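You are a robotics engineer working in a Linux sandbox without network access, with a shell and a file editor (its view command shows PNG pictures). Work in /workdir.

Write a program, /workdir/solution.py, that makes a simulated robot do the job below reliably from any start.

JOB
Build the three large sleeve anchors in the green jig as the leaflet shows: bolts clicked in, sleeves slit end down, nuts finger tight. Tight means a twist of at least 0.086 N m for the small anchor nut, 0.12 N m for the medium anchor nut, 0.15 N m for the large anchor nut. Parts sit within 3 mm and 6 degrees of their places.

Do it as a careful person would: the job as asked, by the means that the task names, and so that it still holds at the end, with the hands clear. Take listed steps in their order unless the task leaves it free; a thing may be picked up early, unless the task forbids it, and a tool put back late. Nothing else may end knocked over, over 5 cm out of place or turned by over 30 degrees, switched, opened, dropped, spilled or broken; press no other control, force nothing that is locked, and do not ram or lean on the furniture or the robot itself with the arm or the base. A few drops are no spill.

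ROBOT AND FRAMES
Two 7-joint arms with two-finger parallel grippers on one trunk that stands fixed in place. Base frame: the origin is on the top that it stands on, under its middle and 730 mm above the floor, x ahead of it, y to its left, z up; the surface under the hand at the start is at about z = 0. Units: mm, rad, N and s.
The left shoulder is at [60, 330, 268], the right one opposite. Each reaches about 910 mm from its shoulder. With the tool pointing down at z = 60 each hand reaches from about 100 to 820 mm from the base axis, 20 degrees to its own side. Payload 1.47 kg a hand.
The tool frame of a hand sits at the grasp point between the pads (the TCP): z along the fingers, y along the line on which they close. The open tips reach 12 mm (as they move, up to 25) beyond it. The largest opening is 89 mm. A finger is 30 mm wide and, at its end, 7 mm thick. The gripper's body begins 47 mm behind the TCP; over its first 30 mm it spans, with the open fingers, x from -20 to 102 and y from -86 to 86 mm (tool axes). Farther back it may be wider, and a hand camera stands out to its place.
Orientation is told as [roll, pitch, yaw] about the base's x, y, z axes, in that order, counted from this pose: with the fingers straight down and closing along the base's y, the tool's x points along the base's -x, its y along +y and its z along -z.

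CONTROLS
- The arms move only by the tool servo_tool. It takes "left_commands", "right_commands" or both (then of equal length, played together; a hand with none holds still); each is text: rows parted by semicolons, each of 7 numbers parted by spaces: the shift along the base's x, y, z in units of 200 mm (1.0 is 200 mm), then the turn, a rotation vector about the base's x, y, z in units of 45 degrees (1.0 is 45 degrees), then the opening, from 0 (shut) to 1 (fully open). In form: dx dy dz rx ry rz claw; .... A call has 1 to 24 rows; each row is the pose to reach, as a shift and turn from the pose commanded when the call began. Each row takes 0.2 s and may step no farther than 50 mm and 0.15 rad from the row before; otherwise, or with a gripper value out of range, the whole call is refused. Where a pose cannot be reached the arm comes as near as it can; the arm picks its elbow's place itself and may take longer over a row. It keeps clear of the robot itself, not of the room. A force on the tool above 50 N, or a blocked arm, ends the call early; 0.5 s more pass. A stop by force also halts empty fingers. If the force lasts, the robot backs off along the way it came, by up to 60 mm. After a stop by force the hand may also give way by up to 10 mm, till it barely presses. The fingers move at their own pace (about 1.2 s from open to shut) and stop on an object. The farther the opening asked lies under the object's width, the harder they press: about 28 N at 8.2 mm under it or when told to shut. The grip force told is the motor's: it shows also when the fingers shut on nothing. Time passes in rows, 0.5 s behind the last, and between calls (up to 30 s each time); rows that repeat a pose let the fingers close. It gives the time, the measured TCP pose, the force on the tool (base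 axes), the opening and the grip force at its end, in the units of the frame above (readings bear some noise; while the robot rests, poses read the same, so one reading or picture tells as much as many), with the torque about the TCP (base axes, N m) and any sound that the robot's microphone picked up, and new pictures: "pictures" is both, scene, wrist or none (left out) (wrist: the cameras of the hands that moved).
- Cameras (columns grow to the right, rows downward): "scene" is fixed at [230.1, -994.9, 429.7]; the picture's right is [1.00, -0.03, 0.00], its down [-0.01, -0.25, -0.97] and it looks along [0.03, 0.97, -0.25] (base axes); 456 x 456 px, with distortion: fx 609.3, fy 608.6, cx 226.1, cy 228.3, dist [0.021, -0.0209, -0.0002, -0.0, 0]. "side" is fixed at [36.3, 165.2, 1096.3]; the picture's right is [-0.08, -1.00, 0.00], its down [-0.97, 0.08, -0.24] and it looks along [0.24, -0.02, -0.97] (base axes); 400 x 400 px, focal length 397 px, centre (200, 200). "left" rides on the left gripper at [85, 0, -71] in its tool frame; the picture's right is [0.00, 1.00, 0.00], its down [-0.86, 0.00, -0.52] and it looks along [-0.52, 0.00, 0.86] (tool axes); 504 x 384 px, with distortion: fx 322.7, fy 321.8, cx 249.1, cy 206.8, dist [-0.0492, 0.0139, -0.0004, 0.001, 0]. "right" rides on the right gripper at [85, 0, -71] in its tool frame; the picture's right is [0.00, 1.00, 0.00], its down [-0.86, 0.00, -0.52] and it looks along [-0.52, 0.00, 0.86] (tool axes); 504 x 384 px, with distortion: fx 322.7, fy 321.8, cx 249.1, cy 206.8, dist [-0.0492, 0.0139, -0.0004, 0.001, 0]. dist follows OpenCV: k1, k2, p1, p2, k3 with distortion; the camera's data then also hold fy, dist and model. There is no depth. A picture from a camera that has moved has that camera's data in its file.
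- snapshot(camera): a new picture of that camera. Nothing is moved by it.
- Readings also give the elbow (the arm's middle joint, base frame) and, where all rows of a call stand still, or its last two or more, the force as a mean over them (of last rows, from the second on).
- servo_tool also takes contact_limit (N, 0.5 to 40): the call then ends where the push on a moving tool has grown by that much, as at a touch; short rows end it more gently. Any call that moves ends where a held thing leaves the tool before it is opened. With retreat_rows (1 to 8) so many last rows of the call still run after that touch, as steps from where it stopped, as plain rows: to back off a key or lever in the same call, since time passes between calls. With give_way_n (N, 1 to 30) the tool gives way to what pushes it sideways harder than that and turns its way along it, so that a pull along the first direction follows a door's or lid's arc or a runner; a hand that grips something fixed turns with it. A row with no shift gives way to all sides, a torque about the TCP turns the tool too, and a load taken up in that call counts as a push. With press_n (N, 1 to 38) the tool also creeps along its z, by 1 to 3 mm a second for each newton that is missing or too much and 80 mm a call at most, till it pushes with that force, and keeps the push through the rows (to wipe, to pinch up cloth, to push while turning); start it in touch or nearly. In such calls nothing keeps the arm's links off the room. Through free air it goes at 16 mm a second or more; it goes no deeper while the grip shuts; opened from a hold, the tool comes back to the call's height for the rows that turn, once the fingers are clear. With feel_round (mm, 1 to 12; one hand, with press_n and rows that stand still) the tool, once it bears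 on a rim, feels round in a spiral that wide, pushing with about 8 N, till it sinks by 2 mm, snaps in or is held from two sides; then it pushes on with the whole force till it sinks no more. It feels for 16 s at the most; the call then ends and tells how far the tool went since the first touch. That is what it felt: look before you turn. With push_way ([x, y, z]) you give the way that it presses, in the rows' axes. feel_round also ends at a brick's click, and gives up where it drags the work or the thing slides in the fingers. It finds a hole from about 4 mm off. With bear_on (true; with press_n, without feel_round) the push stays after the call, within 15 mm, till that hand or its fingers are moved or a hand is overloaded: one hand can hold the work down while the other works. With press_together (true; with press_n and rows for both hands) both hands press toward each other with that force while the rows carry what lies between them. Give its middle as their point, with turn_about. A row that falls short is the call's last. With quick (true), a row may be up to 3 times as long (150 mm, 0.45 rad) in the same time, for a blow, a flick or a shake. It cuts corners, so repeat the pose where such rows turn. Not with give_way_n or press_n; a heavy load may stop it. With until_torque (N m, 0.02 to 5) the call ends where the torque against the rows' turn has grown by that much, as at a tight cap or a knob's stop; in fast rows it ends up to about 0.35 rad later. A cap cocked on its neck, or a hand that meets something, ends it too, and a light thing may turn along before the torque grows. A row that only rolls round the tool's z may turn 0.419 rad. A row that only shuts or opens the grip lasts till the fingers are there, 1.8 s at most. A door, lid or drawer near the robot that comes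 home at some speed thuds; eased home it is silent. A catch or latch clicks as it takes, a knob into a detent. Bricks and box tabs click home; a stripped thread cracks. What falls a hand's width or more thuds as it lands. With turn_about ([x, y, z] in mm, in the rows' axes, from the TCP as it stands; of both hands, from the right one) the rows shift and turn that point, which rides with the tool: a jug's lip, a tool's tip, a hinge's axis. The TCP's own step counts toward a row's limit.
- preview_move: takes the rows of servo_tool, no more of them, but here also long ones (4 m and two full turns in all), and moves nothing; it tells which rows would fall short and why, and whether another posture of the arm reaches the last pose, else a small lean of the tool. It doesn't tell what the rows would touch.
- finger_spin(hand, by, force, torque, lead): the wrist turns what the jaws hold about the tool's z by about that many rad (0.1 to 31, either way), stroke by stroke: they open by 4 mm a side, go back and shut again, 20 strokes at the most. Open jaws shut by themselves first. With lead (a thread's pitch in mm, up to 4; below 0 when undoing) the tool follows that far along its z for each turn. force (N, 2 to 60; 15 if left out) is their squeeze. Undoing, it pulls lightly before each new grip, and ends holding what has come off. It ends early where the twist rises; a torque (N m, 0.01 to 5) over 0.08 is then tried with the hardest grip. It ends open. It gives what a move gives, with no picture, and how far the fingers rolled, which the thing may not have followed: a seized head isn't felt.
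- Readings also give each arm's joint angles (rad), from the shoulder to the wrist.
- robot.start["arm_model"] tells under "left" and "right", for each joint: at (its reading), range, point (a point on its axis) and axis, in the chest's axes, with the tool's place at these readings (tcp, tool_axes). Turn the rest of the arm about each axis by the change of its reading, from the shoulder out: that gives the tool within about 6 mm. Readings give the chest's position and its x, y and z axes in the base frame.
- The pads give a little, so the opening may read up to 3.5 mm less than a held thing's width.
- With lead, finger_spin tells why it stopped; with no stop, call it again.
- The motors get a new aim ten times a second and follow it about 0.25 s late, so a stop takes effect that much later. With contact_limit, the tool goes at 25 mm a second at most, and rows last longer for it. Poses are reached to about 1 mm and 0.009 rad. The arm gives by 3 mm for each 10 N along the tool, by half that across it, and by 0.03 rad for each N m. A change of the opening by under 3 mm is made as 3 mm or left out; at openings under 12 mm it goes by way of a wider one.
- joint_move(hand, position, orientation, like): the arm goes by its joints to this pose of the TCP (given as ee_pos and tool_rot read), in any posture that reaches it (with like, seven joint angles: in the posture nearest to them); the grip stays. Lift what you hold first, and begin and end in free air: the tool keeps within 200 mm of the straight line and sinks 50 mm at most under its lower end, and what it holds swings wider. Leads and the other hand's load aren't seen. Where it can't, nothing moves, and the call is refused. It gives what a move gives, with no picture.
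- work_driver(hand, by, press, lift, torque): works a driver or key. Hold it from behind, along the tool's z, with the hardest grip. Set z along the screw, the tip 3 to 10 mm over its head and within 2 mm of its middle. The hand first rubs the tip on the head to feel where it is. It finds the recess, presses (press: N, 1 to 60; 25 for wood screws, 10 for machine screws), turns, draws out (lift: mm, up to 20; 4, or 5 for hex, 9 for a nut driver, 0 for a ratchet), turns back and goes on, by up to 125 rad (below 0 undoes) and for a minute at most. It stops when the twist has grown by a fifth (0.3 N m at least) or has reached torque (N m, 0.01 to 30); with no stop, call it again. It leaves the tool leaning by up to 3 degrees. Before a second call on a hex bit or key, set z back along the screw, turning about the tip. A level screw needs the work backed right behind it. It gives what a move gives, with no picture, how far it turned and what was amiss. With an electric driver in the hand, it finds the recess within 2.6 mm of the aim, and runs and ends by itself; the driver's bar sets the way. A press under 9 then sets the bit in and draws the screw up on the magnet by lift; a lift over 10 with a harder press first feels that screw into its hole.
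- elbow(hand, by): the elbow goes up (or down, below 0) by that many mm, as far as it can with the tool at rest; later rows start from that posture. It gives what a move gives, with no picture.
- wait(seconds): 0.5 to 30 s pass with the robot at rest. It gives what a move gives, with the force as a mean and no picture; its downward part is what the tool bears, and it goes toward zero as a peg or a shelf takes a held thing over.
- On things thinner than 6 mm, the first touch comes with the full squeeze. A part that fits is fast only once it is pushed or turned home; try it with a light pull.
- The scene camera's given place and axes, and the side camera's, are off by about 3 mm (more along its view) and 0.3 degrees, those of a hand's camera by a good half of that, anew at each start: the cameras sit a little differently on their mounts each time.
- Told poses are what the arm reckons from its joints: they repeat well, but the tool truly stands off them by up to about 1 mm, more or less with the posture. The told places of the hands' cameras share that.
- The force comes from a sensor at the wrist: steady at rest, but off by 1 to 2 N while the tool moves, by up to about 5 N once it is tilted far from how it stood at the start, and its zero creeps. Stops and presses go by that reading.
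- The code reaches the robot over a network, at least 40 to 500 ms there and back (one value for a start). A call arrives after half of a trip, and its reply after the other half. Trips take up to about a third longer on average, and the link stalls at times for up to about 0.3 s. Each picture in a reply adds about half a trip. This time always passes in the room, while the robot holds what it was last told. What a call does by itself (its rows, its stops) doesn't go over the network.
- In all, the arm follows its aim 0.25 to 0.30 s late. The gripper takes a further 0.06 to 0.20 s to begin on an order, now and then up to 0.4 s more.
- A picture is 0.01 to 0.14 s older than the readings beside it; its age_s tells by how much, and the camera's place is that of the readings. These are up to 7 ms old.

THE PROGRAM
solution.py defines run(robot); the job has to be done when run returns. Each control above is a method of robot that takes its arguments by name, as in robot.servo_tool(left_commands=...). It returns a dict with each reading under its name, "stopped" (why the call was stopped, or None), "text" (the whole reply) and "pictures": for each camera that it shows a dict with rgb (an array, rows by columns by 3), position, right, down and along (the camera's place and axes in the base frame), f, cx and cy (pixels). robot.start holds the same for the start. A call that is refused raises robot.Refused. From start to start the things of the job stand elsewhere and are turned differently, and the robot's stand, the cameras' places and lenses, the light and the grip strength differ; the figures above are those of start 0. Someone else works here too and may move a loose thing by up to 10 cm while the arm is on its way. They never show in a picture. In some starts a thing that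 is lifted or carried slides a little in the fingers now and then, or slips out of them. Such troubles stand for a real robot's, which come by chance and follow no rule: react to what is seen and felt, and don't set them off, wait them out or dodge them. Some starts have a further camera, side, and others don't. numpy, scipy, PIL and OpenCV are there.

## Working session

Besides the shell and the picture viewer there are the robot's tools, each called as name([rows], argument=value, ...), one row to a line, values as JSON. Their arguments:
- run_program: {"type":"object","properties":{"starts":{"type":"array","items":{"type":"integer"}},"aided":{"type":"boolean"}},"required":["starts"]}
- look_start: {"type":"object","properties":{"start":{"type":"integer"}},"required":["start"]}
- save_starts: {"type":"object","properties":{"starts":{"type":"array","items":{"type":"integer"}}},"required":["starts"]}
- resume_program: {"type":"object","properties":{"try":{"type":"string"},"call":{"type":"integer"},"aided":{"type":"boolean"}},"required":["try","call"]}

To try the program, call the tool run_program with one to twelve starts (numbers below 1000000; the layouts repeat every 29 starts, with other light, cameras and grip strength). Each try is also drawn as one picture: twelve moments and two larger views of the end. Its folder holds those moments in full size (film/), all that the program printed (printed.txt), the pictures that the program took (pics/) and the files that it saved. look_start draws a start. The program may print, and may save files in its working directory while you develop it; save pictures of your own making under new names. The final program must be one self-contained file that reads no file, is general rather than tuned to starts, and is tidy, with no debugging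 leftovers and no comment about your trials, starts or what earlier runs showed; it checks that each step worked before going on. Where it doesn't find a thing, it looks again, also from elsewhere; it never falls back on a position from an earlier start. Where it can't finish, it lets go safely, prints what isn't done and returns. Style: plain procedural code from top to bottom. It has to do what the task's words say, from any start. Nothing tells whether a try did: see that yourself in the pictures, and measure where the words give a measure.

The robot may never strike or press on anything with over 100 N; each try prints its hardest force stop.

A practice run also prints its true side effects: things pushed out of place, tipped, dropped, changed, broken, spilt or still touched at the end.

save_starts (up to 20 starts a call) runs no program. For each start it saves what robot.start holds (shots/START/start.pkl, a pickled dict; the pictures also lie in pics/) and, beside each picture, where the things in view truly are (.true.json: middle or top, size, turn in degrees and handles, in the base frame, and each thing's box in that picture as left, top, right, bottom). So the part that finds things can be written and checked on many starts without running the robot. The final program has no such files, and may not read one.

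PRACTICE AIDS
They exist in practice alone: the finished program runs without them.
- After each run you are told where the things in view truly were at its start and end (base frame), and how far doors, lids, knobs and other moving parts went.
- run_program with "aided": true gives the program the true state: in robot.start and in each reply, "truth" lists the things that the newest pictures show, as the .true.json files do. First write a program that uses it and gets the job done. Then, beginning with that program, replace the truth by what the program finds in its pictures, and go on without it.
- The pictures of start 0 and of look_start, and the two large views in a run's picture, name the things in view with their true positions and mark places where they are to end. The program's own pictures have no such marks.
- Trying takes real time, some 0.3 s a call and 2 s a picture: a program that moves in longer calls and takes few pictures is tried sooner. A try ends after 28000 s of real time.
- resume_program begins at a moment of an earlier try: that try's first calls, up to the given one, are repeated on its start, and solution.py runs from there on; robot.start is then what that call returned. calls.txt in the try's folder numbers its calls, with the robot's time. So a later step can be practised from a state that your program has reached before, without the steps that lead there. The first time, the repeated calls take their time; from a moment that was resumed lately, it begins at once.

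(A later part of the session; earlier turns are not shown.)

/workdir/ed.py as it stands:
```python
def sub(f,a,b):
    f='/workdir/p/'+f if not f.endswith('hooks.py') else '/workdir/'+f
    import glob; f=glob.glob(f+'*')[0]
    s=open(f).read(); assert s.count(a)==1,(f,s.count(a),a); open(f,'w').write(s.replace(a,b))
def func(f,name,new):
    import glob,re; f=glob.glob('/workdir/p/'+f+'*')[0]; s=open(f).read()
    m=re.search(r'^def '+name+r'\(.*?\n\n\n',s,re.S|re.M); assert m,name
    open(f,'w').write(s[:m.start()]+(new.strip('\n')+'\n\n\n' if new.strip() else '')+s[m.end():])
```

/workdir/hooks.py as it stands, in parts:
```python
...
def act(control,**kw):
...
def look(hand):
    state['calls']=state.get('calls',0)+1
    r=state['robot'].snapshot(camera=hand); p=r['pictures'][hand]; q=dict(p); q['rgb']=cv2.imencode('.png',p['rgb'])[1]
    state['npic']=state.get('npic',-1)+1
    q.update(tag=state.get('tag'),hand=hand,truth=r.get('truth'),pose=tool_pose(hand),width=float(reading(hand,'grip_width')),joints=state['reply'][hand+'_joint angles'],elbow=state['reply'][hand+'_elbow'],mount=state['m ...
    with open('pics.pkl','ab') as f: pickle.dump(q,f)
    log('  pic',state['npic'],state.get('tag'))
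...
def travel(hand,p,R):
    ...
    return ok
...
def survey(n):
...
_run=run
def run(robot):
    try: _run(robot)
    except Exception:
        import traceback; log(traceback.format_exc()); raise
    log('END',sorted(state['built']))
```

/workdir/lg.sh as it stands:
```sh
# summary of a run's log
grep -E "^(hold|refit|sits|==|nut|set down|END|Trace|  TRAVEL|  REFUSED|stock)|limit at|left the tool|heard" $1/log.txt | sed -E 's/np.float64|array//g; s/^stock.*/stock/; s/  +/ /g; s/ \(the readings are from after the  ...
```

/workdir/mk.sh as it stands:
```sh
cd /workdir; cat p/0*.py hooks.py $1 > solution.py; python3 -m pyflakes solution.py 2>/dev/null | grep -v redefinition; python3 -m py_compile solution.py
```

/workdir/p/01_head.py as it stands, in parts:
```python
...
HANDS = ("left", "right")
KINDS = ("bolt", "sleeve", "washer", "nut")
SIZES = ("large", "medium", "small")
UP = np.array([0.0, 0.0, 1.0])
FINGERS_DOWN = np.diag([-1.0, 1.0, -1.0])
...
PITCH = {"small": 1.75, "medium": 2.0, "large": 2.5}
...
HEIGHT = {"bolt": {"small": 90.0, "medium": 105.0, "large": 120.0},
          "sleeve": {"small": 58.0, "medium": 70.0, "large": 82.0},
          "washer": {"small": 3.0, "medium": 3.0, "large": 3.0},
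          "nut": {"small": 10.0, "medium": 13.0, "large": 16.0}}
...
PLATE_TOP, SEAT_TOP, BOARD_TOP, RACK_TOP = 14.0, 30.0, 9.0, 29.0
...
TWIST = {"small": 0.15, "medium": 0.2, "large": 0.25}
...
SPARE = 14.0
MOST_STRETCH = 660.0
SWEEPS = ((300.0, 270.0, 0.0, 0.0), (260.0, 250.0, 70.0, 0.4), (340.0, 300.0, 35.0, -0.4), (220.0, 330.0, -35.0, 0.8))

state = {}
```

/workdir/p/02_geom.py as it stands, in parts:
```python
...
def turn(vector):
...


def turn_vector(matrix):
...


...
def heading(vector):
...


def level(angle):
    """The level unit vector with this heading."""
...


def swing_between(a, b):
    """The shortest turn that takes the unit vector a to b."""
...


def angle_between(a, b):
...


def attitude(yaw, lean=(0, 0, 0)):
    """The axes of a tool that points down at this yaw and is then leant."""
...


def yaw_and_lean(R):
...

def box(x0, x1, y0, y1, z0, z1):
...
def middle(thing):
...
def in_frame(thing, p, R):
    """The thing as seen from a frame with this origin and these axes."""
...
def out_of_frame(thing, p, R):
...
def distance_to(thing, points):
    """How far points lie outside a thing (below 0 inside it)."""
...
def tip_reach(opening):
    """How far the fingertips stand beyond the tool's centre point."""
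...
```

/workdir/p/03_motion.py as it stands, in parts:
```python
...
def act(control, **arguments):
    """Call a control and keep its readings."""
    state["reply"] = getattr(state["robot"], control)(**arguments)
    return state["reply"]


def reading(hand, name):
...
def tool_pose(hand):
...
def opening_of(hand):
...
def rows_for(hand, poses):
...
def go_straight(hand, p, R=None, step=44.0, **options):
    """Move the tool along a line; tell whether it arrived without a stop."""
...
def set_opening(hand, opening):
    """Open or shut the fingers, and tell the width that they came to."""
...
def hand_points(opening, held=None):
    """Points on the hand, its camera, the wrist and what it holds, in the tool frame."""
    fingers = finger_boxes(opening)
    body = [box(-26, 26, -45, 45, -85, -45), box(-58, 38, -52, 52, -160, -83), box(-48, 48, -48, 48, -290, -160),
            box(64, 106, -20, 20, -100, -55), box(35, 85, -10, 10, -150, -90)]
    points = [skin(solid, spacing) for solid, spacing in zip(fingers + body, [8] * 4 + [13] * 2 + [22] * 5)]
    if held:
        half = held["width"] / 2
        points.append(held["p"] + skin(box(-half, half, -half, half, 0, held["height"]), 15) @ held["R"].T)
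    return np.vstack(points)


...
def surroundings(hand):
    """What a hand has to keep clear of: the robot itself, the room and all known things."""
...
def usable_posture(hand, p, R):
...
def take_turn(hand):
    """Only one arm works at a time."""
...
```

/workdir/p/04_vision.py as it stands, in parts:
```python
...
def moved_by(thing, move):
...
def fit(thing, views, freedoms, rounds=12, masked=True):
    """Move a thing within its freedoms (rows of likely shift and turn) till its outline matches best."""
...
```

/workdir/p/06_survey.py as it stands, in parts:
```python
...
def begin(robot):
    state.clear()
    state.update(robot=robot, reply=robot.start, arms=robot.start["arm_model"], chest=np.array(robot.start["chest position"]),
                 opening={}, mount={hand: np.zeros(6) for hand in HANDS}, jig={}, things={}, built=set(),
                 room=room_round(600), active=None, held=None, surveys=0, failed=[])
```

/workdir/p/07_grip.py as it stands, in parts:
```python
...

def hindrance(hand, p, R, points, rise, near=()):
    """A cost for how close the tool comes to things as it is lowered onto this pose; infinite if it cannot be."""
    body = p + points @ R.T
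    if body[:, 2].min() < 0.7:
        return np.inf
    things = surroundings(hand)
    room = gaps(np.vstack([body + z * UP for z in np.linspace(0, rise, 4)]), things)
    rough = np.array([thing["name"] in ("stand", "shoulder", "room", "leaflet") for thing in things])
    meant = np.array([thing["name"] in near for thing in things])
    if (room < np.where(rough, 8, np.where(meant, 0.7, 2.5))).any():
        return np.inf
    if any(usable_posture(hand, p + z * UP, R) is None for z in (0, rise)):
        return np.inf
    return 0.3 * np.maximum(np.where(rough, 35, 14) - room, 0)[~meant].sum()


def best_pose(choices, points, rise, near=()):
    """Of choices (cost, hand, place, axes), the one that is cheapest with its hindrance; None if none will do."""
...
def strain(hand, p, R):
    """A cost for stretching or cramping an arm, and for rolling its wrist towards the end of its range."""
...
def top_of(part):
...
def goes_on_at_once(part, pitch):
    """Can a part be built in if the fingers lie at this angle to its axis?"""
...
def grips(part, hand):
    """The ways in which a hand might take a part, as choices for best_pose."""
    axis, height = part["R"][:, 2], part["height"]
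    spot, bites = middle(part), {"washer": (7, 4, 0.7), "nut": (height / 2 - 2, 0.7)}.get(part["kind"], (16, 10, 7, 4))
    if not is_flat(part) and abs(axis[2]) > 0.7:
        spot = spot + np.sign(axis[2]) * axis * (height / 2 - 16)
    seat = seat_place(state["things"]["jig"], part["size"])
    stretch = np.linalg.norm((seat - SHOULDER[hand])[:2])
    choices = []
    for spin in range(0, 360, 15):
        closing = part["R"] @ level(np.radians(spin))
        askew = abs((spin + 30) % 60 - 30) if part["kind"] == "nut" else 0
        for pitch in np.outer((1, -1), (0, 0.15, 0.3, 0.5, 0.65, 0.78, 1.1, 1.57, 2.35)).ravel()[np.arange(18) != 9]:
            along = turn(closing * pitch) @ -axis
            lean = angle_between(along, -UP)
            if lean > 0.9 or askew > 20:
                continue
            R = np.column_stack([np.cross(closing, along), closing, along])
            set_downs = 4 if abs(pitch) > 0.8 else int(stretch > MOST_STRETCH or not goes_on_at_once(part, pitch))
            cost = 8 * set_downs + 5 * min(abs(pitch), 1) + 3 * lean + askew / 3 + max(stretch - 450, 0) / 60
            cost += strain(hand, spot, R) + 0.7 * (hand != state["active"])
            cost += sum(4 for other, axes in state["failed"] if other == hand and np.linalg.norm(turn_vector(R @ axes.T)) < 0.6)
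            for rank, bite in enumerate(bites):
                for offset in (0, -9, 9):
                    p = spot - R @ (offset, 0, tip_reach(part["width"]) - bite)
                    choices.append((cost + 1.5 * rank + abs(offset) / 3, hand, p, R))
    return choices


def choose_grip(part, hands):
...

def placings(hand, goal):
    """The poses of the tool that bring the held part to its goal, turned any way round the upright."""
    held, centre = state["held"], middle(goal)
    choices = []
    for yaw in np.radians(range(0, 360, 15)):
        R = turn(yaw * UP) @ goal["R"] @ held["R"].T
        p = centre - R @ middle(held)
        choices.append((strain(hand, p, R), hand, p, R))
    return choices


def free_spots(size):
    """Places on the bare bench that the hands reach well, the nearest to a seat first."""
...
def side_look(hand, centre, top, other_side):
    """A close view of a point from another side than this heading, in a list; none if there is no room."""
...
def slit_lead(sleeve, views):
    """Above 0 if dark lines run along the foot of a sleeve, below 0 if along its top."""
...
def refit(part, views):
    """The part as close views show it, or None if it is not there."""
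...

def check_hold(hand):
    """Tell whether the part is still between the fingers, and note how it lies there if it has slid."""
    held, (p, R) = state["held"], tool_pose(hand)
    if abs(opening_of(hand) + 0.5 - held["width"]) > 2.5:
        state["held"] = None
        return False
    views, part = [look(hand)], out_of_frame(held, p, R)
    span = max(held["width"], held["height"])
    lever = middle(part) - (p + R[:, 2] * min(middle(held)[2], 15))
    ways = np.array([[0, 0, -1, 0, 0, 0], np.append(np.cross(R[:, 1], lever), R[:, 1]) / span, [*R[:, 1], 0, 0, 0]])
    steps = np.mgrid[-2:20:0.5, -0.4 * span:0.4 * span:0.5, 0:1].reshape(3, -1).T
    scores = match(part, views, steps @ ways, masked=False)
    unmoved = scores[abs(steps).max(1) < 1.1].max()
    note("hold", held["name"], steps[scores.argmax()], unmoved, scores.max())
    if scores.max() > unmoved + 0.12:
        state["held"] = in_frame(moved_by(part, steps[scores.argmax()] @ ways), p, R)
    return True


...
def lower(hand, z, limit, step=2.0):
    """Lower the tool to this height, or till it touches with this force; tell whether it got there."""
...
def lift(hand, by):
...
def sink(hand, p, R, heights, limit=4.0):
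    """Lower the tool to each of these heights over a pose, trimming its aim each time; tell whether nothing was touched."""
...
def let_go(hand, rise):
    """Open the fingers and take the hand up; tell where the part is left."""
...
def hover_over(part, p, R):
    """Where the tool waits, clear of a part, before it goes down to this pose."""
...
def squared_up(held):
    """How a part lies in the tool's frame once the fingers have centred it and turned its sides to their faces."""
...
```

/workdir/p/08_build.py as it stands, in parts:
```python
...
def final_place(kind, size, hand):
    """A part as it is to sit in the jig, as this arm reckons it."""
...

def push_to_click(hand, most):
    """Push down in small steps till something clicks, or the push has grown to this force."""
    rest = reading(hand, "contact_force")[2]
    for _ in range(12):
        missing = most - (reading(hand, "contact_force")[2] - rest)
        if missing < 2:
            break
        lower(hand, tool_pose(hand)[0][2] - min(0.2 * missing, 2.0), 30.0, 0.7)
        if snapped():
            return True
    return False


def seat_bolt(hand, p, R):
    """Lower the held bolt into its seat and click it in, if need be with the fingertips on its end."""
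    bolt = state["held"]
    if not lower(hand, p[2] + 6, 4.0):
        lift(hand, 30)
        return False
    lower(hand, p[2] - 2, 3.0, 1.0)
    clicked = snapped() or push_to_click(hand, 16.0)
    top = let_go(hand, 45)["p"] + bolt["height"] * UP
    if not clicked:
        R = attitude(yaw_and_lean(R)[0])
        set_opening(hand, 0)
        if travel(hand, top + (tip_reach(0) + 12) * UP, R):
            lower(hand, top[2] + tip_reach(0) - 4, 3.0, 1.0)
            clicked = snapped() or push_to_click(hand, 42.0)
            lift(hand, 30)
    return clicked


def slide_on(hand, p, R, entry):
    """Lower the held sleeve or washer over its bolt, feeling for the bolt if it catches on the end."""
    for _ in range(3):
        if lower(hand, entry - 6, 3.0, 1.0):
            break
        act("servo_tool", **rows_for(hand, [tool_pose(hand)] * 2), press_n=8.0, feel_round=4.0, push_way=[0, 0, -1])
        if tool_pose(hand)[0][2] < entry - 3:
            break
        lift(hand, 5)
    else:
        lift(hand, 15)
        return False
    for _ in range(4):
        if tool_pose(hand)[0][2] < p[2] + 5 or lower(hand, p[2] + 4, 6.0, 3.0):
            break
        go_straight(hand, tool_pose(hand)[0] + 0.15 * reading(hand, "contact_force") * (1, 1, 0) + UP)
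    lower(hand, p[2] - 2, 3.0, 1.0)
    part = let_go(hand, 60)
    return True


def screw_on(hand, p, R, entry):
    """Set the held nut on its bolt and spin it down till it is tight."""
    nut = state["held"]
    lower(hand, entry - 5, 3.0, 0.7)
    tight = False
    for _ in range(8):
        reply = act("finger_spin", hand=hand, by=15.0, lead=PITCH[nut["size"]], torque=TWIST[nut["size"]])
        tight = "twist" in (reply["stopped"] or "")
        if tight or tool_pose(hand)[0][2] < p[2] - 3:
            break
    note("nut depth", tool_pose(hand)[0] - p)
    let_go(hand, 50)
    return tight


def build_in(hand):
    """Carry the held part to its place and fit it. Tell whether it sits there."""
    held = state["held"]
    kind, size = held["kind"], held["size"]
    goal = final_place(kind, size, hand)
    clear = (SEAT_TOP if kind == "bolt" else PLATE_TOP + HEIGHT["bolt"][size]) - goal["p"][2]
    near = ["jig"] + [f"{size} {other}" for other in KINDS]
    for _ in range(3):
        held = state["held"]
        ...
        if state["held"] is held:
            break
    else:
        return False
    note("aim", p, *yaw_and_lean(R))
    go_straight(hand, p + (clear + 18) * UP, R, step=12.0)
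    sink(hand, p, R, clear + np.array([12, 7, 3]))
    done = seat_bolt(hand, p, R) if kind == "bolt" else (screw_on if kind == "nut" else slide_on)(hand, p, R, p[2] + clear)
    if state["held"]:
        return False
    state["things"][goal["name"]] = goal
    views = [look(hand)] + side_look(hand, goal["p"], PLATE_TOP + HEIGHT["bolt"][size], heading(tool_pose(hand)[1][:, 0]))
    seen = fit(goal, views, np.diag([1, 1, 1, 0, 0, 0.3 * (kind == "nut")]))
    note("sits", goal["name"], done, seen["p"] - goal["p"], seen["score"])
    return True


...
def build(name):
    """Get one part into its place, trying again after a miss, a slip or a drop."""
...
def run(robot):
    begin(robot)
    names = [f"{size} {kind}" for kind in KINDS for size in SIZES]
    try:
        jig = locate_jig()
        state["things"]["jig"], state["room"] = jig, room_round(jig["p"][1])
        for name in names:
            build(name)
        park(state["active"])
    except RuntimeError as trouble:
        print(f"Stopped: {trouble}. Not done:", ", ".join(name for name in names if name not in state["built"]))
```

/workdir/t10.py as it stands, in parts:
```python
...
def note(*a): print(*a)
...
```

View /workdir/runs/016_start0/film.png

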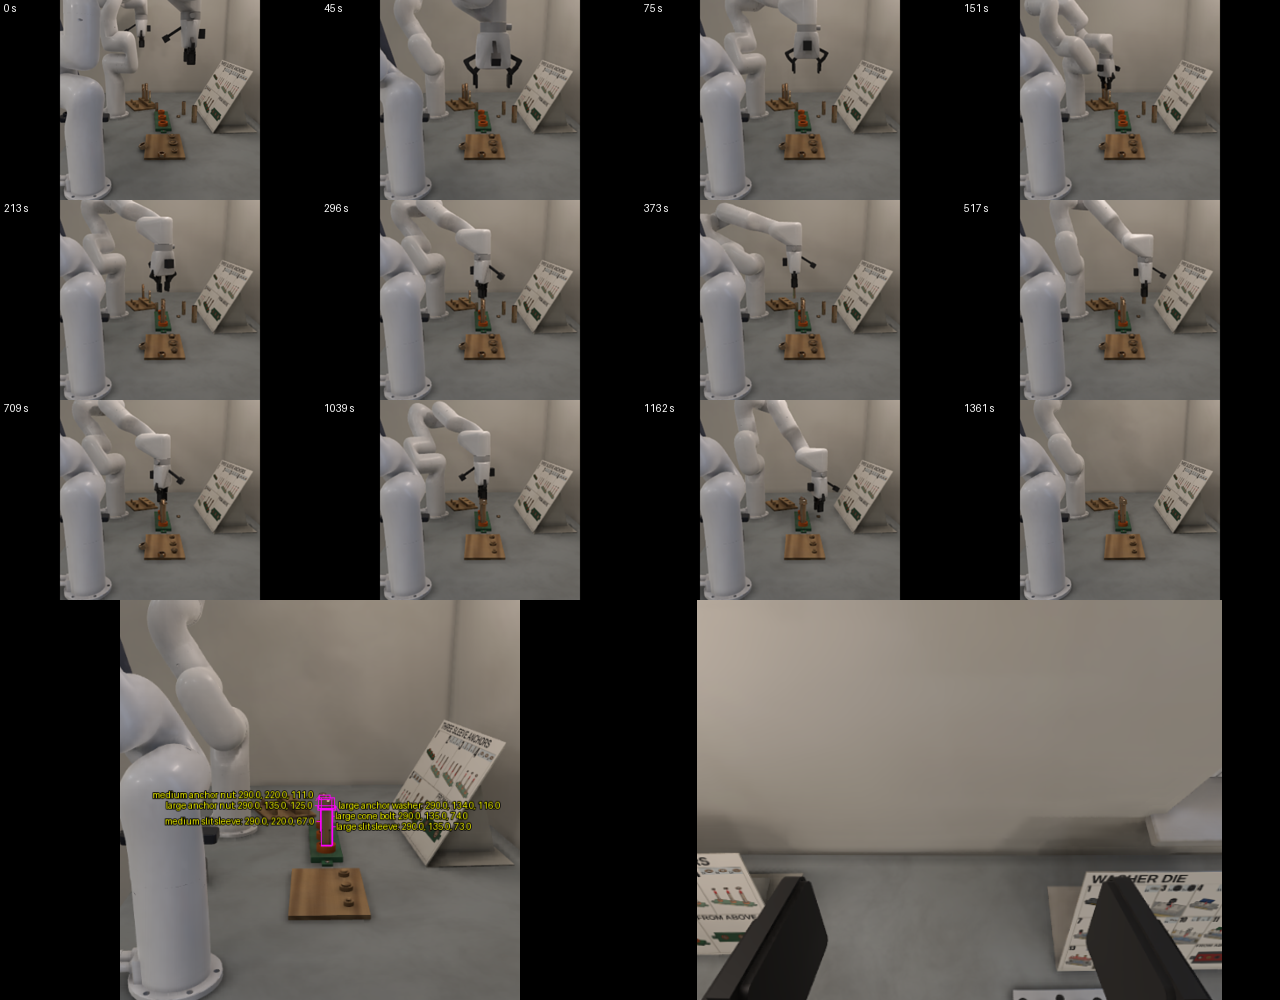

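```bash
cd /workdir && cl(){ sed -E "s/servo_ (.) \{'contact_limit': ([0-9.]+)\}/s\1 \2/; s/ \(the readings are from after the stop\)//; s/stopped in row [0-9]+ \((left|right) hand\)//; s/ t [0-9.]+ / /"; }; awk '/^== small bolt/{f=1} /^sits small bolt/{f=0} f' runs/016_start0/log.txt | cl | sed -n '7,50p' | cut -c1-200; echo; awk '/^== medium nut/{f=1} /^sits medium nut/{f=0} f' runs/016_start0/log.txt | cl | sed -n '15,50p' | cut -c1-420; grep -h "limit at" runs/016*/log.txt | sed -E 's/.*limit at ([0-9]+).*/\1/' | tr '\n' ' '
```

```text
refit small bolt [233.13, 467.29, 8.71] (array([233. , 467.7,   8.3]), np.float64(0.69), False)
grip left [232.98, 467.67, 91.59] -2.36 [0.0, -0.0, 0.0]
  #167 servo_ l  [232.9, 467.4, 138.7] [-0.009, 0.0, -2.358] F [0.2, 0.4, 0.4] T [-0.06, 0.06, 0.01] w 26.0 0.1
  #168 sl 4.0 [233.1, 467.9, 106.6] [0.003, -0.002, -2.358] F [0.1, 0.6, 0.8] T [-0.1, 0.05, 0.01] w 26.0 0.0
  #169 sl 4.0 [232.7, 468.0, 98.5] [0.003, -0.002, -2.358] F [0.2, 0.4, 0.8] T [-0.07, 0.06, 0.01] w 26.0 0.1
  #170 sl 4.0 [233.0, 467.1, 92.3] [-0.002, 0.005, -2.349] F [0.4, 0.5, 0.5] T [-0.08, 0.09, 0.0] w 26.0 0.2
  #171 servo_ l  [233.4, 467.5, 91.2] [-0.004, 0.007, -2.349] F [0.1, 0.7, 0.1] T [-0.05, 0.11, 0.0] w 11.5 28.1
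  #172 servo_ l  [233.1, 468.0, 151.1] [-0.002, 0.005, -2.349] F [0.5, 0.7, 0.1] T [-0.11, 0.09, 0.0] w 11.5 28.0
  #173 joint_ l  [255.6, 304.4, 177.7] [-0.002, 0.008, 3.14] F [0.2, 0.7, -0.5] T [-0.12, 0.05, 0.0] w 11.5 28.1
  #174 joint_ l  [255.9, 304.4, 137.2] [-0.002, 0.01, 3.142] F [0.5, 0.9, -0.2] T [-0.14, 0.11, 0.0] w 11.5 27.9
  pic 40 small bolt
hold small bolt [0.0, -2.5, 0.0] 0.58 0.64
aim [290.67, 304.55, 96.84] 3.14 [-0.0, -0.01, 0.0]
  #176 servo_ l  [290.9, 304.8, 131.6] [-0.002, 0.007, 3.142] F [-0.2, 0.6, -0.7] T [-0.1, -0.01, 0.0] w 11.5 28.0
  #177 sl 4.0 [290.4, 304.8, 123.9] [0.007, 0.005, -3.141] F [0.1, 0.6, -0.5] T [-0.11, 0.05, 0.0] w 11.5 27.7
  #178 sl 4.0 [290.5, 304.7, 120.5] [-0.002, 0.005, 3.142] F [0.8, 0.2, -0.3] T [-0.04, 0.14, 0.0] w 11.5 27.5
  #179 sl 4.0 [291.4, 303.6, 115.9] [-0.002, 0.007, 3.14] F [0.2, 0.6, -0.4] T [-0.11, 0.08, 0.0] w 11.5 27.6
  #180 sl 4.0 [291.1, 304.2, 102.6] [-0.002, 0.005, 3.142] F [0.1, 0.7, -0.7] T [-0.06, 0.03, 0.02] w 11.5 27.9
  #181 sl 3.0 [291.0, 304.2, 97.3] [-0.002, 0.005, 3.142] F [0.2, 0.6, 0.5] T [-0.06, 0.07, 0.01] w 11.5 28.0 : touch
  #182 sl 30.0 [291.4, 304.2, 97.2] [-0.002, 0.004, 3.142] F [-1.6, 1.3, 5.5] T [-0.09, 0.22, 0.01] w 11.5 27.9
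  #183 sl 30.0 [291.4, 304.3, 97.2] [-0.004, 0.005, 3.142] F [-1.2, 1.5, 7.4] T [-0.07, 0.23, 0.01] w 11.5 27.8
  #184 sl 30.0 [292.6, 304.4, 97.1] [-0.004, 0.005, 3.142] F [-2.4, 1.6, 11.8] T [-0.01, 0.21, 0.0] w 11.5 27.8
  #185 sl 30.0 [292.9, 304.4, 97.1] [-0.004, 0.007, 3.142] F [-2.4, 1.8, 13.4] T [-0.02, 0.2, 0.0] w 11.5 28.2
  #186 sl 30.0 [293.6, 304.2, 97.0] [-0.004, 0.009, 3.142] F [-2.6, 1.6, 15.5] T [0.0, 0.18, 0.01] w 11.5 28.0
  #187 servo_ l  [293.3, 304.2, 97.4] [-0.004, 0.009, 3.142] F [0.2, 0.6, 0.4] T [-0.1, 0.07, 0.01] w 25.5 0.0
  #188 servo_ l  [290.7, 304.5, 135.1] [-0.004, 0.009, 3.142] F [0.0, 0.6, 0.5] T [-0.1, 0.04, 0.0] w 25.5 0.0
  #189 servo_ l  [290.9, 304.5, 135.0] [-0.004, 0.009, 3.142] F [0.1, 0.5, 0.5] T [-0.07, 0.05, 0.0] w 0.0 23.0
  #190 joint_ l  [293.4, 304.3, 139.9] [-0.003, -0.002, 3.142] F [0.9, 1.1, 0.3] T [-0.17, 0.17, 0.0] w 0.0 22.8
  #191 sl 3.0 [294.2, 304.2, 129.7] [-0.003, -0.002, 3.142] F [0.2, 0.6, 0.9] T [-0.1, 0.07, 0.01] w 0.0 23.0 : touch
  #192 sl 30.0 [294.4, 304.1, 129.7] [-0.003, 0.0, 3.142] F [0.3, 0.8, 4.5] T [-0.15, 0.12, 0.01] w 0.0 21.8
  #193 sl 30.0 [295.3, 304.3, 129.7] [-0.003, 0.002, 3.142] F [0.0, 0.1, 8.0] T [-0.04, 0.13, 0.0] w 0.0 22.3
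  #194 sl 30.0 [295.8, 304.2, 129.7] [-0.003, 0.004, 3.142] F [-0.2, 0.8, 12.0] T [-0.12, 0.18, 0.0] w 0.0 22.3
  #195 sl 30.0 [297.1, 304.6, 129.6] [-0.003, 0.007, -3.142] F [-0.1, 0.5, 15.2] T [-0.06, 0.23, 0.01] w 0.0 22.2
  #196 sl 30.0 [298.5, 304.4, 129.4] [-0.004, 0.011, 3.141] F [0.3, 0.9, 18.5] T [-0.08, 0.23, 0.01] w 0.0 22.0
  #197 sl 30.0 [299.6, 304.3, 129.3] [-0.004, 0.012, 3.14] F [0.6, 1.2, 21.9] T [-0.06, 0.23, -0.01] w 0.0 22.2
  #198 sl 30.0 [300.1, 303.7, 129.1] [-0.003, 0.014, 3.142] F [1.4, 0.9, 23.4] T [-0.07, 0.28, 0.0] w 0.0 22.5
  #199 sl 30.0 [299.0, 304.0, 128.7] [-0.003, 0.01, 3.142] F [-0.1, 0.1, 1.2] T [-0.03, 0.09, 0.01] w 0.0 21.9 heard: snap : the force on the tool passed its limit at 70 N
  #200 servo_ l  [299.4, 304.1, 158.6] [-0.003, 0.012, 3.142] F [0.6, 0.3, 0.5] T [-0.05, 0.11, 0.0] w 0.0 22.4
  pic 41 small bolt
  #202 joint_ l  [290.4, 304.5, 163.4] [0.0, -0.003, 0.26] F [0.8, 0.0, 0.1] T [0.0, 0.15, 0.01] w 0.0 22.9
  pic 42 small bolt

  #405 joint_ l  [260.1, 237.2, 172.1] [0.0, 0.0, 2.618] F [0.9, 0.1, 0.5] T [-0.03, 0.14, 0.03] w 24.1 28.1
  pic 80 medium nut
hold medium nut [-0.5, -1.1, 0.0] 0.77 0.79
aim [290.41, 219.55, 132.81] 2.62 [-0.0, -0.0, 0.0]
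  #407 servo_ l  [290.5, 219.1, 164.5] [0.002, 0.002, 2.618] F [0.4, -0.4, 0.3] T [0.04, 0.09, 0.0] w 24.1 27.7
  #408 sl 4.0 [290.4, 220.1, 159.4] [0.002, 0.002, 2.618] F [0.5, 0.0, 0.4] T [-0.02, 0.09, 0.01] w 24.1 27.6
  #409 sl 4.0 [290.4, 219.4, 153.9] [-0.004, 0.007, 2.618] F [0.5, -0.2, 0.5] T [0.02, 0.1, 0.02] w 24.1 27.3
  #410 sl 4.0 [290.4, 219.5, 149.6] [0.002, 0.0, 2.618] F [0.3, -0.2, 0.3] T [0.01, 0.09, 0.02] w 24.1 28.1
  #411 sl 3.0 [290.4, 219.7, 144.3] [0.0, 0.0, 2.618] F [1.5, 0.7, -0.3] T [0.05, 0.15, 0.02] w 24.1 28.5 : touch
  #412 finger l {'by': 15.0, 'lead': 2.0, 'torque': 0.2} [290.8, 219.8, 138.9] [0.0, -0.016, 0.18] F [0.8, -0.1, 0.2] T [0.01, 0.14, 0.02] w 36.4 0.0 fingers rolled: 14.992 strokes: 6
  #413 finger l {'by': 15.0, 'lead': 2.0, 'torque': 0.2} [289.5, 219.5, 133.4] [-0.009, -0.007, 0.883] F [0.7, -0.2, 0.1] T [0.02, 0.15, 0.02] w 36.4 0.1 fingers rolled: 14.992 strokes: 6
  #414 finger l {'by': 15.0, 'lead': 2.0, 'torque': 0.2} [290.0, 220.3, 130.7] [-0.014, -0.016, 0.304] F [0.6, -0.1, 1.0] T [0.0, 0.12, 0.01] w 36.4 0.0 fingers rolled: 7.138 strokes: 5 stopped: the twist at the wrist rose to the torque asked for
nut depth [-0.41, 0.75, -2.11]
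  #415 servo_ l  [290.0, 220.3, 130.7] [-0.014, -0.016, 0.304] F [0.8, -0.2, 1.3] T [0.02, 0.15, 0.01] w 36.4 0.0
  #416 servo_ l  [289.6, 220.4, 181.6] [-0.014, -0.017, 0.304] F [0.5, -0.1, 0.5] T [0.02, 0.1, 0.01] w 36.4 0.1
  pic 81 medium nut
  #418 joint_ l  [290.0, 219.8, 178.8] [0.002, 0.002, -2.576] F [0.6, 0.5, 0.3] T [-0.07, 0.12, 0.02] w 36.4 0.0
  pic 82 medium nut
70 54 70 56 50 
```

```bash
cd /workdir && cat > cl.sh <<'E'
sed -E "s/servo_ (.) \{'contact_limit': ([0-9.]+)\}/s\1 \2/; s/ \(the readings are from after the stop\)//; s/stopped in row [0-9]+ \((left|right) hand\)//; s/ t [0-9.]+ / /; s/ T \[[^]]*\]//; s/np.float..|array//g; s/, /,/g; s/  +/ /g"
E
awk '/^== large sleeve/{f=1} f' runs/016_start13/log.txt | sh cl.sh | sed -n '1,32p' | cut -c1-200; awk '/^== medium bolt/{f=1} f' runs/016_start0/log.txt | sh cl.sh | sed -n '15,26p' | cut -c1-200; sh lg.sh runs/016_start3 | grep -v "^==\|refit" | cut -c1-60 | paste - - - | head -20
```

```text
== large sleeve
 #171 servo_ r [290.2,5.1,164.1] [-0.002,-0.002,1.309] F [-0.4,0.4,-0.3] w 38.9 0.0
 #172 joint_ r [329.7,194.6,84.9] [0.0,0.002,0.033] F [-0.2,0.4,-0.1] w 38.9 0.0
 pic 39 large sleeve
 #174 joint_ r [328.8,191.7,78.5] [-0.187,0.0,2.918] F [0.2,0.2,-0.2] w 38.9 0.1
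 pic 40 large sleeve
refit large sleeve [369.85,185.81,11.71] (([289.4,204.2, 11.5]),(1.02),(0.54986))
grip right [338.33,194.69,32.51] -0.25 [0.12,0.79,-0.0]
 #176 joint_ r [328.5,190.9,118.4] [-0.188,0.0,2.92] F [0.2,0.2,-0.3] w 38.9 0.1
 #177 joint_ r [337.7,193.9,118.4] [-0.103,0.794,-0.291] F [-0.2,0.5,-1.0] w 38.9 0.0
 #178 joint_ r [338.4,195.2,79.2] [-0.101,0.794,-0.291] F [-0.1,0.4,-1.0] w 38.9 0.1
 #179 servo_ r [337.9,194.2,67.6] [-0.103,0.794,-0.293] F [-0.6,0.5,-0.7] w 38.9 0.2
 #180 sr 4.0 [338.9,194.2,47.6] [-0.103,0.794,-0.302] F [-0.1,0.4,-0.9] w 38.9 0.1
 #181 sr 4.0 [338.1,195.2,40.1] [-0.103,0.792,-0.291] F [-0.3,0.4,-0.1] w 38.9 0.0
 #182 sr 4.0 [338.9,195.5,38.4] [-0.096,0.78,-0.286] F [-0.5,0.6,1.0] w 38.9 0.1 : touch
 #183 servo_ r [338.0,195.6,39.2] [-0.101,0.784,-0.29] F [-0.5,0.4,0.6] w 38.9 0.1
 #184 servo_ r [338.3,193.9,76.9] [-0.101,0.798,-0.298] F [-0.4,0.4,-0.9] w 38.9 0.1
== large sleeve
 #185 servo_ r [338.2,193.8,77.0] [-0.101,0.798,-0.298] F [-0.4,0.4,-0.9] w 38.9 0.2
 #186 joint_ r [337.5,193.7,116.5] [-0.101,0.798,-0.298] F [-0.2,0.5,-1.0] w 38.9 0.0
 #187 joint_ r [329.0,194.9,82.9] [-0.002,-0.003,3.11] F [-0.2,0.3,-0.4] w 38.9 0.1
 pic 41 large sleeve
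 #189 joint_ r [338.3,194.2,118.4] [-0.105,0.789,-0.293] F [-0.5,0.3,-1.1] w 38.9 0.0
 #190 joint_ r [338.1,194.7,78.1] [-0.103,0.796,-0.293] F [-0.4,0.5,-1.1] w 38.9 0.0
 pic 42 large sleeve
refit large sleeve [289.35,204.17,11.48] (([289.2,204.2, 11.8]),(1.1),(0.24361515))
grip right [338.31,194.51,32.54] -0.25 [0.12,0.79,-0.0]
 #192 servo_ r [338.4,195.0,68.6] [-0.103,0.794,-0.302] F [-0.5,0.5,-0.9] w 38.9 0.1
 #193 sr 4.0 [337.8,194.2,47.8] [-0.099,0.8,-0.293] F [-0.1,0.6,-1.0] w 38.9 0.1
 #194 sr 4.0 [339.1,194.4,40.2] [-0.098,0.796,-0.293] F [-0.4,0.3,0.6] w 38.9 0.0
 #195 sr 4.0 [338.7,195.4,39.6] [-0.098,0.789,-0.293] F [-0.4,0.3,0.8] w 38.9 0.0 : touch
 #196 servo_ r [339.3,194.6,40.1] [-0.103,0.794,-0.297] F [-0.5,0.7,1.8] w 38.9 0.1
 #107 joint_ l [259.3,237.1,192.5] [0.0,-0.002,2.619] F [-0.1,0.5,-1.3] w 15.7 28.7
 #108 joint_ l [260.0,237.2,152.5] [-0.002,0.0,2.619] F [0.2,0.1,-1.6] w 15.7 28.0
 pic 31 medium bolt
hold medium bolt [-0.5,-1.5,0.0] 0.87 0.88
aim [289.98,219.8,111.91] 2.62 [0.0,0.0,-0.0]
 #110 servo_ l [289.5,219.4,146.5] [0.0,-0.007,2.616] F [-0.1,0.3,-1.0] w 15.7 27.9
 #111 sl 4.0 [289.9,220.8,139.9] [0.0,-0.007,2.618] F [0.3,0.2,-1.5] w 15.7 27.8
 #112 sl 4.0 [290.3,219.6,135.0] [0.0,-0.007,2.618] F [0.2,0.7,-0.8] w 15.7 28.1
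 #113 sl 4.0 [289.4,219.8,130.5] [0.003,0.005,2.618] F [0.4,0.4,-1.4] w 15.7 27.6
 #114 sl 4.0 [289.8,219.8,124.2] [0.003,0.005,2.618] F [0.1,0.4,-1.3] w 15.7 28.2 : touch
 #115 servo_ l [289.4,219.3,153.8] [0.003,0.005,2.616] F [0.1,0.6,-1.8] w 15.7 28.1
 #116 joint_ l [409.9,120.1,123.4] [0.0,-0.003,2.618] F [0.1,0.4,-0.9] w 15.7 28.2
stock	hold large bolt [0.5, 1.0, 0.0] 0.64 0.64	 #92 servo_ l {'contact_limit': 30.0} t 205.9 [292.9, -120.7
sits large bolt True [0.13, 0.24, -1.46] 0.72	hold medium bolt [-2.0, 0.0, 0.0] 0.71 0.73	 #133 servo_ l {'contact_limit': 30.0} t 283.6 [293.2, -35.0
sits medium bolt True [-0.05, -0.15, -0.09] 0.65	hold small bolt [0.0, -1.5, 0.0] 0.69 0.7	 #176 servo_ l {'contact_limit': 30.0} t 363.0 [294.6, 49.5,
sits small bolt True [-0.04, -0.0, -1.72] 0.66	hold large sleeve [0.0, -0.8, 0.0] 0.88 0.88	sits large sleeve True [-0.08, -0.51, 0.78] 0.74
hold medium sleeve [0.0, -1.5, 0.0] 0.81 0.81	sits medium sleeve True [0.28, -0.32, 0.55] 0.71	hold small sleeve [0.0, -1.2, 0.0] 0.87 0.88
sits small sleeve True [-0.51, 0.02, -0.6] 0.66	hold large washer [0.0, -0.3, 0.0] 0.97 0.97	sits large washer True [-0.26, 0.66, 0.55] 0.77
hold medium washer [-0.5, -0.5, 0.0] 0.99 0.99	sits medium washer True [0.61, -0.92, 0.71] 0.73	hold small washer [0.0, -0.1, 0.0] 0.76 0.76
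sits small washer True [0.16, 0.24, -0.03] 0.79	hold large nut [0.0, -1.0, 0.0] 0.87 0.87	nut depth [0.26, -0.33, 1.96]
sits large nut True [0.41, -0.12, 0.45] 0.88	hold medium nut [0.5, -1.1, 0.0] 0.89 0.91	nut depth [0.43, -0.58, 0.88]
sits medium nut True [0.3, -0.03, 0.2] 0.72	set down [170.0, 46.87, 27.31] -1.57 [-0.0, 0.0, 0.0]	hold small nut [0.0, -1.6, 0.0] 0.95 0.97
hold small nut [1.0, -1.6, 0.0] 0.79 0.86	nut depth [0.27, 0.24, -1.12]	sits small nut True [0.47, -0.56, -0.99] 0.69
END ['large bolt', 'large nut', 'large sleeve', 'large washe		
```

```bash
cd /workdir && python3 - <<'E'
from ed import *
sub('03','''    state["reply"] = getattr(state["robot"], control)(**arguments)
''','''    state["reply"] = getattr(state["robot"], control)(**arguments)
    state["clicked"] |= any(line.startswith("heard") and ("snap" in line or "click" in line)
                            for line in state["reply"]["text"].splitlines())
''')
sub('06','surveys=0, failed=[])','surveys=0, failed=[], clicked=False)')
sub('03','box(-26, 26, -45, 45, -85, -45), box(-58, 38, -52, 52, -160, -83)','box(-26, 26, -45, 45, -80, -45), box(-58, 38, -52, 52, -160, -78)')
sub('03','[8] * 4 + [13] * 2 + [22] * 5','[8] * 4 + [11] * 4 + [24, 11, 16]')
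func('07','hindrance','''
def hindrance(hand, p, R, points, rise, near=()):
    """A cost for how close the tool comes to things as it is lowered onto this pose; infinite if it cannot be."""
    body = p + points @ R.T
    if body[:, 2].min() < 0.7 or any(usable_posture(hand, p + z * UP, R) is None for z in (0, rise)):
        return np.inf
    sweep = np.vstack([body[body[:, 2] < 160] + z * UP for z in np.linspace(0, rise, 4)] + [body[::3], body[::3] + rise * UP])
    cost = 0.0
    for thing in surroundings(hand):
        least, ample = (0.7, 0) if thing["name"] in near else (8, 35) if thing["name"] in FIXTURES else (3, 14)
        gap = distance_to(thing, sweep).min()
        if gap < least:
            return np.inf
        cost += 0.3 * max(ample - gap, 0)
    return cost
''')
sub('01','UP = np','FIXTURES = ("stand", "shoulder", "room", "leaflet")\nUP = np')
sub('01','SWEEPS =','PITCHES = (0, 0.15, -0.15, 0.3, -0.3, 0.5, -0.5, 0.65, -0.65, 0.78, -0.78, 1.1, -1.1, 1.57, -1.57, 2.35, -2.35)\nSWEEPS =')
sub('07','np.outer((1, -1), (0, 0.15, 0.3, 0.5, 0.65, 0.78, 1.1, 1.57, 2.35)).ravel()[np.arange(18) != 9]','PITCHES')
sub('07','''def placings(''','''def is_handy(part):
    """Is there a grip that gets this part on towards its place?"""
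    grip = choose_grip(part, HANDS)
    return grip is not None and angle_between(-grip[2][:, 2], part["R"][:, 2]) < (0.1 if part["R"][2, 2] > 0.9 else 0.8)


def placings(''')
sub('07','''def check_hold(hand):''','''def holds(hand):
    return abs(opening_of(hand) + 0.5 - state["held"]["width"]) < 2.5


def check_hold(hand):''')
sub('07','''    if abs(opening_of(hand) + 0.5 - held["width"]) > 2.5:
        state["held"] = None''','''    if not holds(hand):
        state["held"] = None''')
sub('07','''steps[scores.argmax()], unmoved, scores.max())''','''steps[scores.argmax()][:2], unmoved, scores.max(), slit_lead(part, views) if held["kind"] == "sleeve" else "")''')
func('07','pick_up','''
def look_closely(hand, name, p, R):
    """Look at a part from the side and from above a grip. Tell whether it is there; if not, it counts as lost."""
    part = state["things"][name]
    set_opening(hand, part["width"] + SPARE)
    views = side_look(hand, middle(part), top_of(part), heading(R[:, 0]))
    if not travel(hand, hover_over(part, p, R), R):
        state["failed"].append((hand, R))
        return False
    state["close views"] = views = views + [look(hand)]
    seen = refit(state["things"].pop(name), views)
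    note("refit", name, part["p"], *((seen["p"], seen["R"][2, 2], seen["score"]) if seen else ["LOST"]))
    if seen:
        state["things"][name] = seen
    return seen is not None


def pick_up(name):
    """Take a loose part and lift it. Tell the hand that took it, or None."""
    things = state["things"]
    grip = choose_grip(things[name], HANDS)
    if grip is None:
        note("NO GRIP", things[name]["p"], things[name]["R"][:, 2])
        del things[name]
        return None
    hand = grip[0]
    take_turn(hand)
    grip = look_closely(hand, name, *grip[1:]) and choose_grip(things[name], [hand])
    if not grip:
        return None
    (_, p, R), part = grip, things[name]
    note("grip", hand, p, *yaw_and_lean(R))
    above = hover_over(part, p, R)
    if np.linalg.norm(turn_vector(R @ tool_pose(hand)[1].T)) < 0.3 or travel(hand, above, R):
        go_straight(hand, above - 10 * UP, R, step=10.0)
        sink(hand, p, R, (15, 7, 0))
        if tool_pose(hand)[0][2] < p[2] + 2.5 and abs(set_opening(hand, 0) + 0.5 - part["width"]) < 2.5:
            state["held"] = squared_up(in_frame(things.pop(name), *tool_pose(hand)))
            lift(hand, 60)
            return hand
        note("MISSED", tool_pose(hand)[0] - p, opening_of(hand))
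        set_opening(hand, part["width"] + SPARE)
        go_straight(hand, above, R)
    state["failed"].append((hand, R))
    return None
''')
func('07','set_down','''
def parking_poses(hand):
    """Poses of the tool that put the held part on the bare bench: upright if the grip allows it, else lying."""
    held = state["held"]
    points = hand_points(held["width"] + SPARE)
    hanging = out_of_frame(held, np.zeros(3), FINGERS_DOWN)
    up, half = hanging["R"][:, 2], held["height"] / 2
    if angle_between(up, UP) > 0.95:
        up, half = np.cross(up, (0, 1, 0)) * np.sign(up[0]), held["width"] / 2
    resting = moved_by(hanging, np.append(half * UP - middle(hanging), swing_between(up, UP)))
    for spot in free_spots(held["size"]):
        for _, _, p, R in sorted(placings(hand, dict(resting, p=resting["p"] + spot))[::2], key=lambda choice: choice[0]):
            raised = p + max(1 - (p + points @ R.T)[:, 2].min(), 0) * UP
            if hindrance(hand, raised, R, points, 60) < 1 and is_handy(out_of_frame(held, p, R)):
                yield raised, R


def set_down(hand):
    """Put the held part down where it can be taken again with a better grip."""
    name = state["held"]["name"]
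    state["failed"] = []
    for p, R in parking_poses(hand):
        if travel(hand, p + 30 * UP, R) or not holds(hand):
            note("set down", p, *yaw_and_lean(R))
            if check_hold(hand):
                lower(hand, p[2] + 6, 3.0, 4.0) and lower(hand, p[2] - 8, 2.5, 0.7)
                state["things"][name] = let_go(hand, 70)
            return
    raise RuntimeError(f"there is no place to put the {name} down")
''')
func('08','snapped','')
func('08','push_to_click','''
def push_to_click(hand, p, R, most):
    """Push down over this pose in small steps till something clicks, gives way, or the push has grown to this force."""
    rest, start = reading(hand, "contact_force")[2], tool_pose(hand)[0][2]
    for _ in range(14):
        missing, z = most - (reading(hand, "contact_force")[2] - rest), tool_pose(hand)[0][2]
        if state["clicked"] or missing < 2 or z < start - 5:
            break
        go_straight(hand, p * (1, 1, 0) + (z - min(0.25 * missing, 2.0)) * UP, R, step=0.7, contact_limit=30.0)
    note("push", state["clicked"], most - missing, z - start)


def press_bolt(hand, size):
    """Press a bolt that stands in its seat home with the shut fingertips."""
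    bolt = final_place("bolt", size, hand)
    p = bolt["p"] + (bolt["height"] + tip_reach(0)) * UP
    set_opening(hand, 0)
    choices = [(strain(hand, p, attitude(yaw)), hand, p + 15 * UP, attitude(yaw)) for yaw in np.arange(12) * np.pi / 6]
    pose = best_pose(choices, hand_points(0), 20)
    if not (pose and travel(*pose)):
        raise RuntimeError(f"the {size} bolt cannot be pressed home")
    sink(hand, p, pose[2], (8, -3), 3.0)
    note("top", tool_pose(hand)[0] - p)
    push_to_click(hand, p, pose[2], 42.0)
    lift(hand, 30)
''')
func('08','seat_bolt','''
def enter(hand, p, R, entry):
    """Bring the held part past the rim or end that lies this high above its place, feeling for the way if it catches."""
    for _ in range(2):
        if lower(hand, p[2] + entry - 8, 3.0, 1.0) or not holds(hand):
            return True
        note("caught", tool_pose(hand)[0] - p - entry * UP)
        act("servo_tool", **rows_for(hand, [tool_pose(hand)] * 2), press_n=8.0, feel_round=4.0, push_way=[0, 0, -1])
        note("felt", tool_pose(hand)[0] - p - entry * UP)
        if tool_pose(hand)[0][2] < p[2] + entry - 7 or not holds(hand):
            return True
        go_straight(hand, p + (entry + 6) * UP, R, step=5.0)
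    return False
''')
func('08','slide_on','''
def slide_home(hand, z):
    """Lower the held part till it rests at about this height of the tool, yielding sideways where it binds."""
    for _ in range(4):
        if not holds(hand) or tool_pose(hand)[0][2] < z + 5 or lower(hand, z + 4, 6.0, 3.0):
            break
        note("binds", tool_pose(hand)[0][2] - z, reading(hand, "contact_force"))
        go_straight(hand, tool_pose(hand)[0] + 0.15 * reading(hand, "contact_force") * (1, 1, 0) + UP)
    if holds(hand):
        lower(hand, z - 3, 3.0, 1.0)
    note("home", tool_pose(hand)[0][2] - z)
''')
func('08','screw_on','''
def screw_on(hand, p, entry):
    """Set the held nut on its bolt and spin it down. Tell whether it came tight."""
    size = state["held"]["size"]
    lower(hand, p[2] + entry - 5, 3.0, 0.7)
    note("nut on", tool_pose(hand)[0] - p - entry * UP)
    for _ in range(7 * holds(hand)):
        reply = act("finger_spin", hand=hand, by=12.0, lead=PITCH[size], torque=TWIST[size])
        at, axes = tool_pose(hand)
        note("spun", at - p, reply["stopped"])
        if "twist" in (reply["stopped"] or ""):
            return True
        go_straight(hand, p + max(at[2] - p[2], 1) * UP, attitude(yaw_and_lean(axes)[0]), step=3.0)
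    return False


def sits(hand, goal):
    """Look from two sides whether a part is in its place."""
    top = PLATE_TOP + HEIGHT["bolt"][goal["size"]]
    state["things"][goal["name"]] = goal
    views = [look(hand)] + side_look(hand, goal["p"], top, heading(tool_pose(hand)[1][:, 0]))
    spins = np.radians([0, 20, 40] if goal["kind"] == "nut" else [0])
    seen = max((fit(dict(goal, R=turn(spin * UP)), views, np.diag([1, 1, 1, 0, 0, 0.2 * (goal["kind"] == "nut")]))
                for spin in spins), key=lambda part: part["score"])
    note("sits", goal["name"], seen["p"] - goal["p"], seen["score"])
    if seen["score"] > SEATED[goal["kind"]] and np.linalg.norm(seen["p"] - goal["p"]) < 3:
        return True
    del state["things"][goal["name"]]
    return False
''')
func('08','build_in','''
def carry_to(hand, goal, entry):
    """Bring the held part beside its place and check the hold. Tell the tool's final pose, or None if the hold won't do."""
    near = ["jig"] + [f"{goal['size']} {kind}" for kind in KINDS]
    for _ in range(3):
        held = state["held"]
        if not goes_on_at_once(held, angle_between(held["R"][:, 2], -UP)) or held["kind"] == "nut" and abs(middle(held)[0]) > 1.2:
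            return None
        pose = best_pose(placings(hand, goal), hand_points(held["width"] + SPARE), entry + 25, near)
        if pose is None:
            return None
        _, p, R = pose
        if not (travel(hand, p + (entry + 30) * UP - 35 * level(heading(R[:, 0])), R) and check_hold(hand)):
            return None
        if state["held"] is held:
            return p, R
    return None


def build_in(hand):
    """Carry the held part to its place and fit it. Tell whether it sits there."""
    kind, size = state["held"]["kind"], state["held"]["size"]
    goal = final_place(kind, size, hand)
    entry = (SEAT_TOP if kind == "bolt" else PLATE_TOP + HEIGHT["bolt"][size]) - goal["p"][2]
    pose = carry_to(hand, goal, entry)
    if pose is None:
        return False
    p, R = pose
    note("aim", p, *yaw_and_lean(R))
    state["clicked"], tight = False, True
    go_straight(hand, p + (entry + 18) * UP, R, step=12.0) and sink(hand, p, R, entry + np.array([12, 7, 3]))
    if kind == "nut":
        tight = screw_on(hand, p, entry)
    elif holds(hand):
        if not enter(hand, p, R, entry):
            lift(hand, 25)
            return False
        slide_home(hand, p[2])
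        if kind == "bolt" and holds(hand):
            push_to_click(hand, p, R, 30.0)
    let_go(hand, max(p[2] + 60 - tool_pose(hand)[0][2], 30))
    if not (sits(hand, goal) and tight):
        return False
    if kind == "bolt" and not state["clicked"]:
        press_bolt(hand, size)
        return sits(hand, goal)
    return True
''')
sub('01','TWIST =','SEATED = {"bolt": 0.4, "sleeve": 0.45, "washer": 0.5, "nut": 0.5}\nTWIST =')
sub('08','''        if state["held"]:
            set_down(hand)''','''        if state["held"] and holds(hand):
            set_down(hand)
        state["held"] = None''')
sub('08','''        for name in names:
            build(name)
''','''        survey(0)
        for kind in KINDS:
            for name in sorted((f"{size} {kind}" for size in SIZES), key=awkwardness):
                build(name)
''')
sub('08','''def run(robot):''','''def awkwardness(name):
    """Parts that stand upright go first; that makes room round the others."""
    return round(1 - abs(state["things"][name]["R"][2, 2]), 1) if name in state["things"] else 2


def run(robot):''')
E
sed -i 's/\^(hold|refit|sits|==|nut|set down|END/^(hold|refit|sits|==|nut|spun|caught|felt|binds|push|top|NO|MISS|set down|END/' lg.sh; sh mk.sh; time python3 t10.py 2 6 8 13 18 19 25 28
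```

```text
2 R L L R L[ms p0.30 l0.30 x6 z28] L[ss p0.65 l0.65 x8 z20] R[lw p0.15 l0.15 x0 z17] R[mw p0.15 l0.15 x-0 z21] R R R R 11s
6 L L L L L[ms p1.57 l0.12 x0 z18]! L[ss p0.30 l0.30 x4 z22] L L L L L L 1s
8 L L L L[ls p0.30 l0.30 x7 z33] L[ms p1.57 l0.14 x9 z21]! L L L L R L L 1s
13 R R R L[ls p0.78 l0.79 x-9 z18] L L R R R R[ln p0.50 l0.50 x9 z24] R R 2s
18 L L L[sb p0.15 l0.15 x4 z38] L L L[ss p1.57 l0.07 x-0 z21]! R R R L R R 1s
19 L L L L L R[ss p1.57 l0.05 x0 z21]! R R R R R R 1s
25 L L L L[ls p0.50 l0.50 x12 z31] L L R R R R[ln p0.50 l0.50 x9 z24] R L[sn p0.15 l0.15 x9 z25] 16s
28 L L L L[ls p0.50 l0.50 x12 z31] L L R R R R[ln p0.15 l0.50 x9 z24] R R 3s
real	0m36.122s
user	0m36.030s
sys	0m0.078s
```

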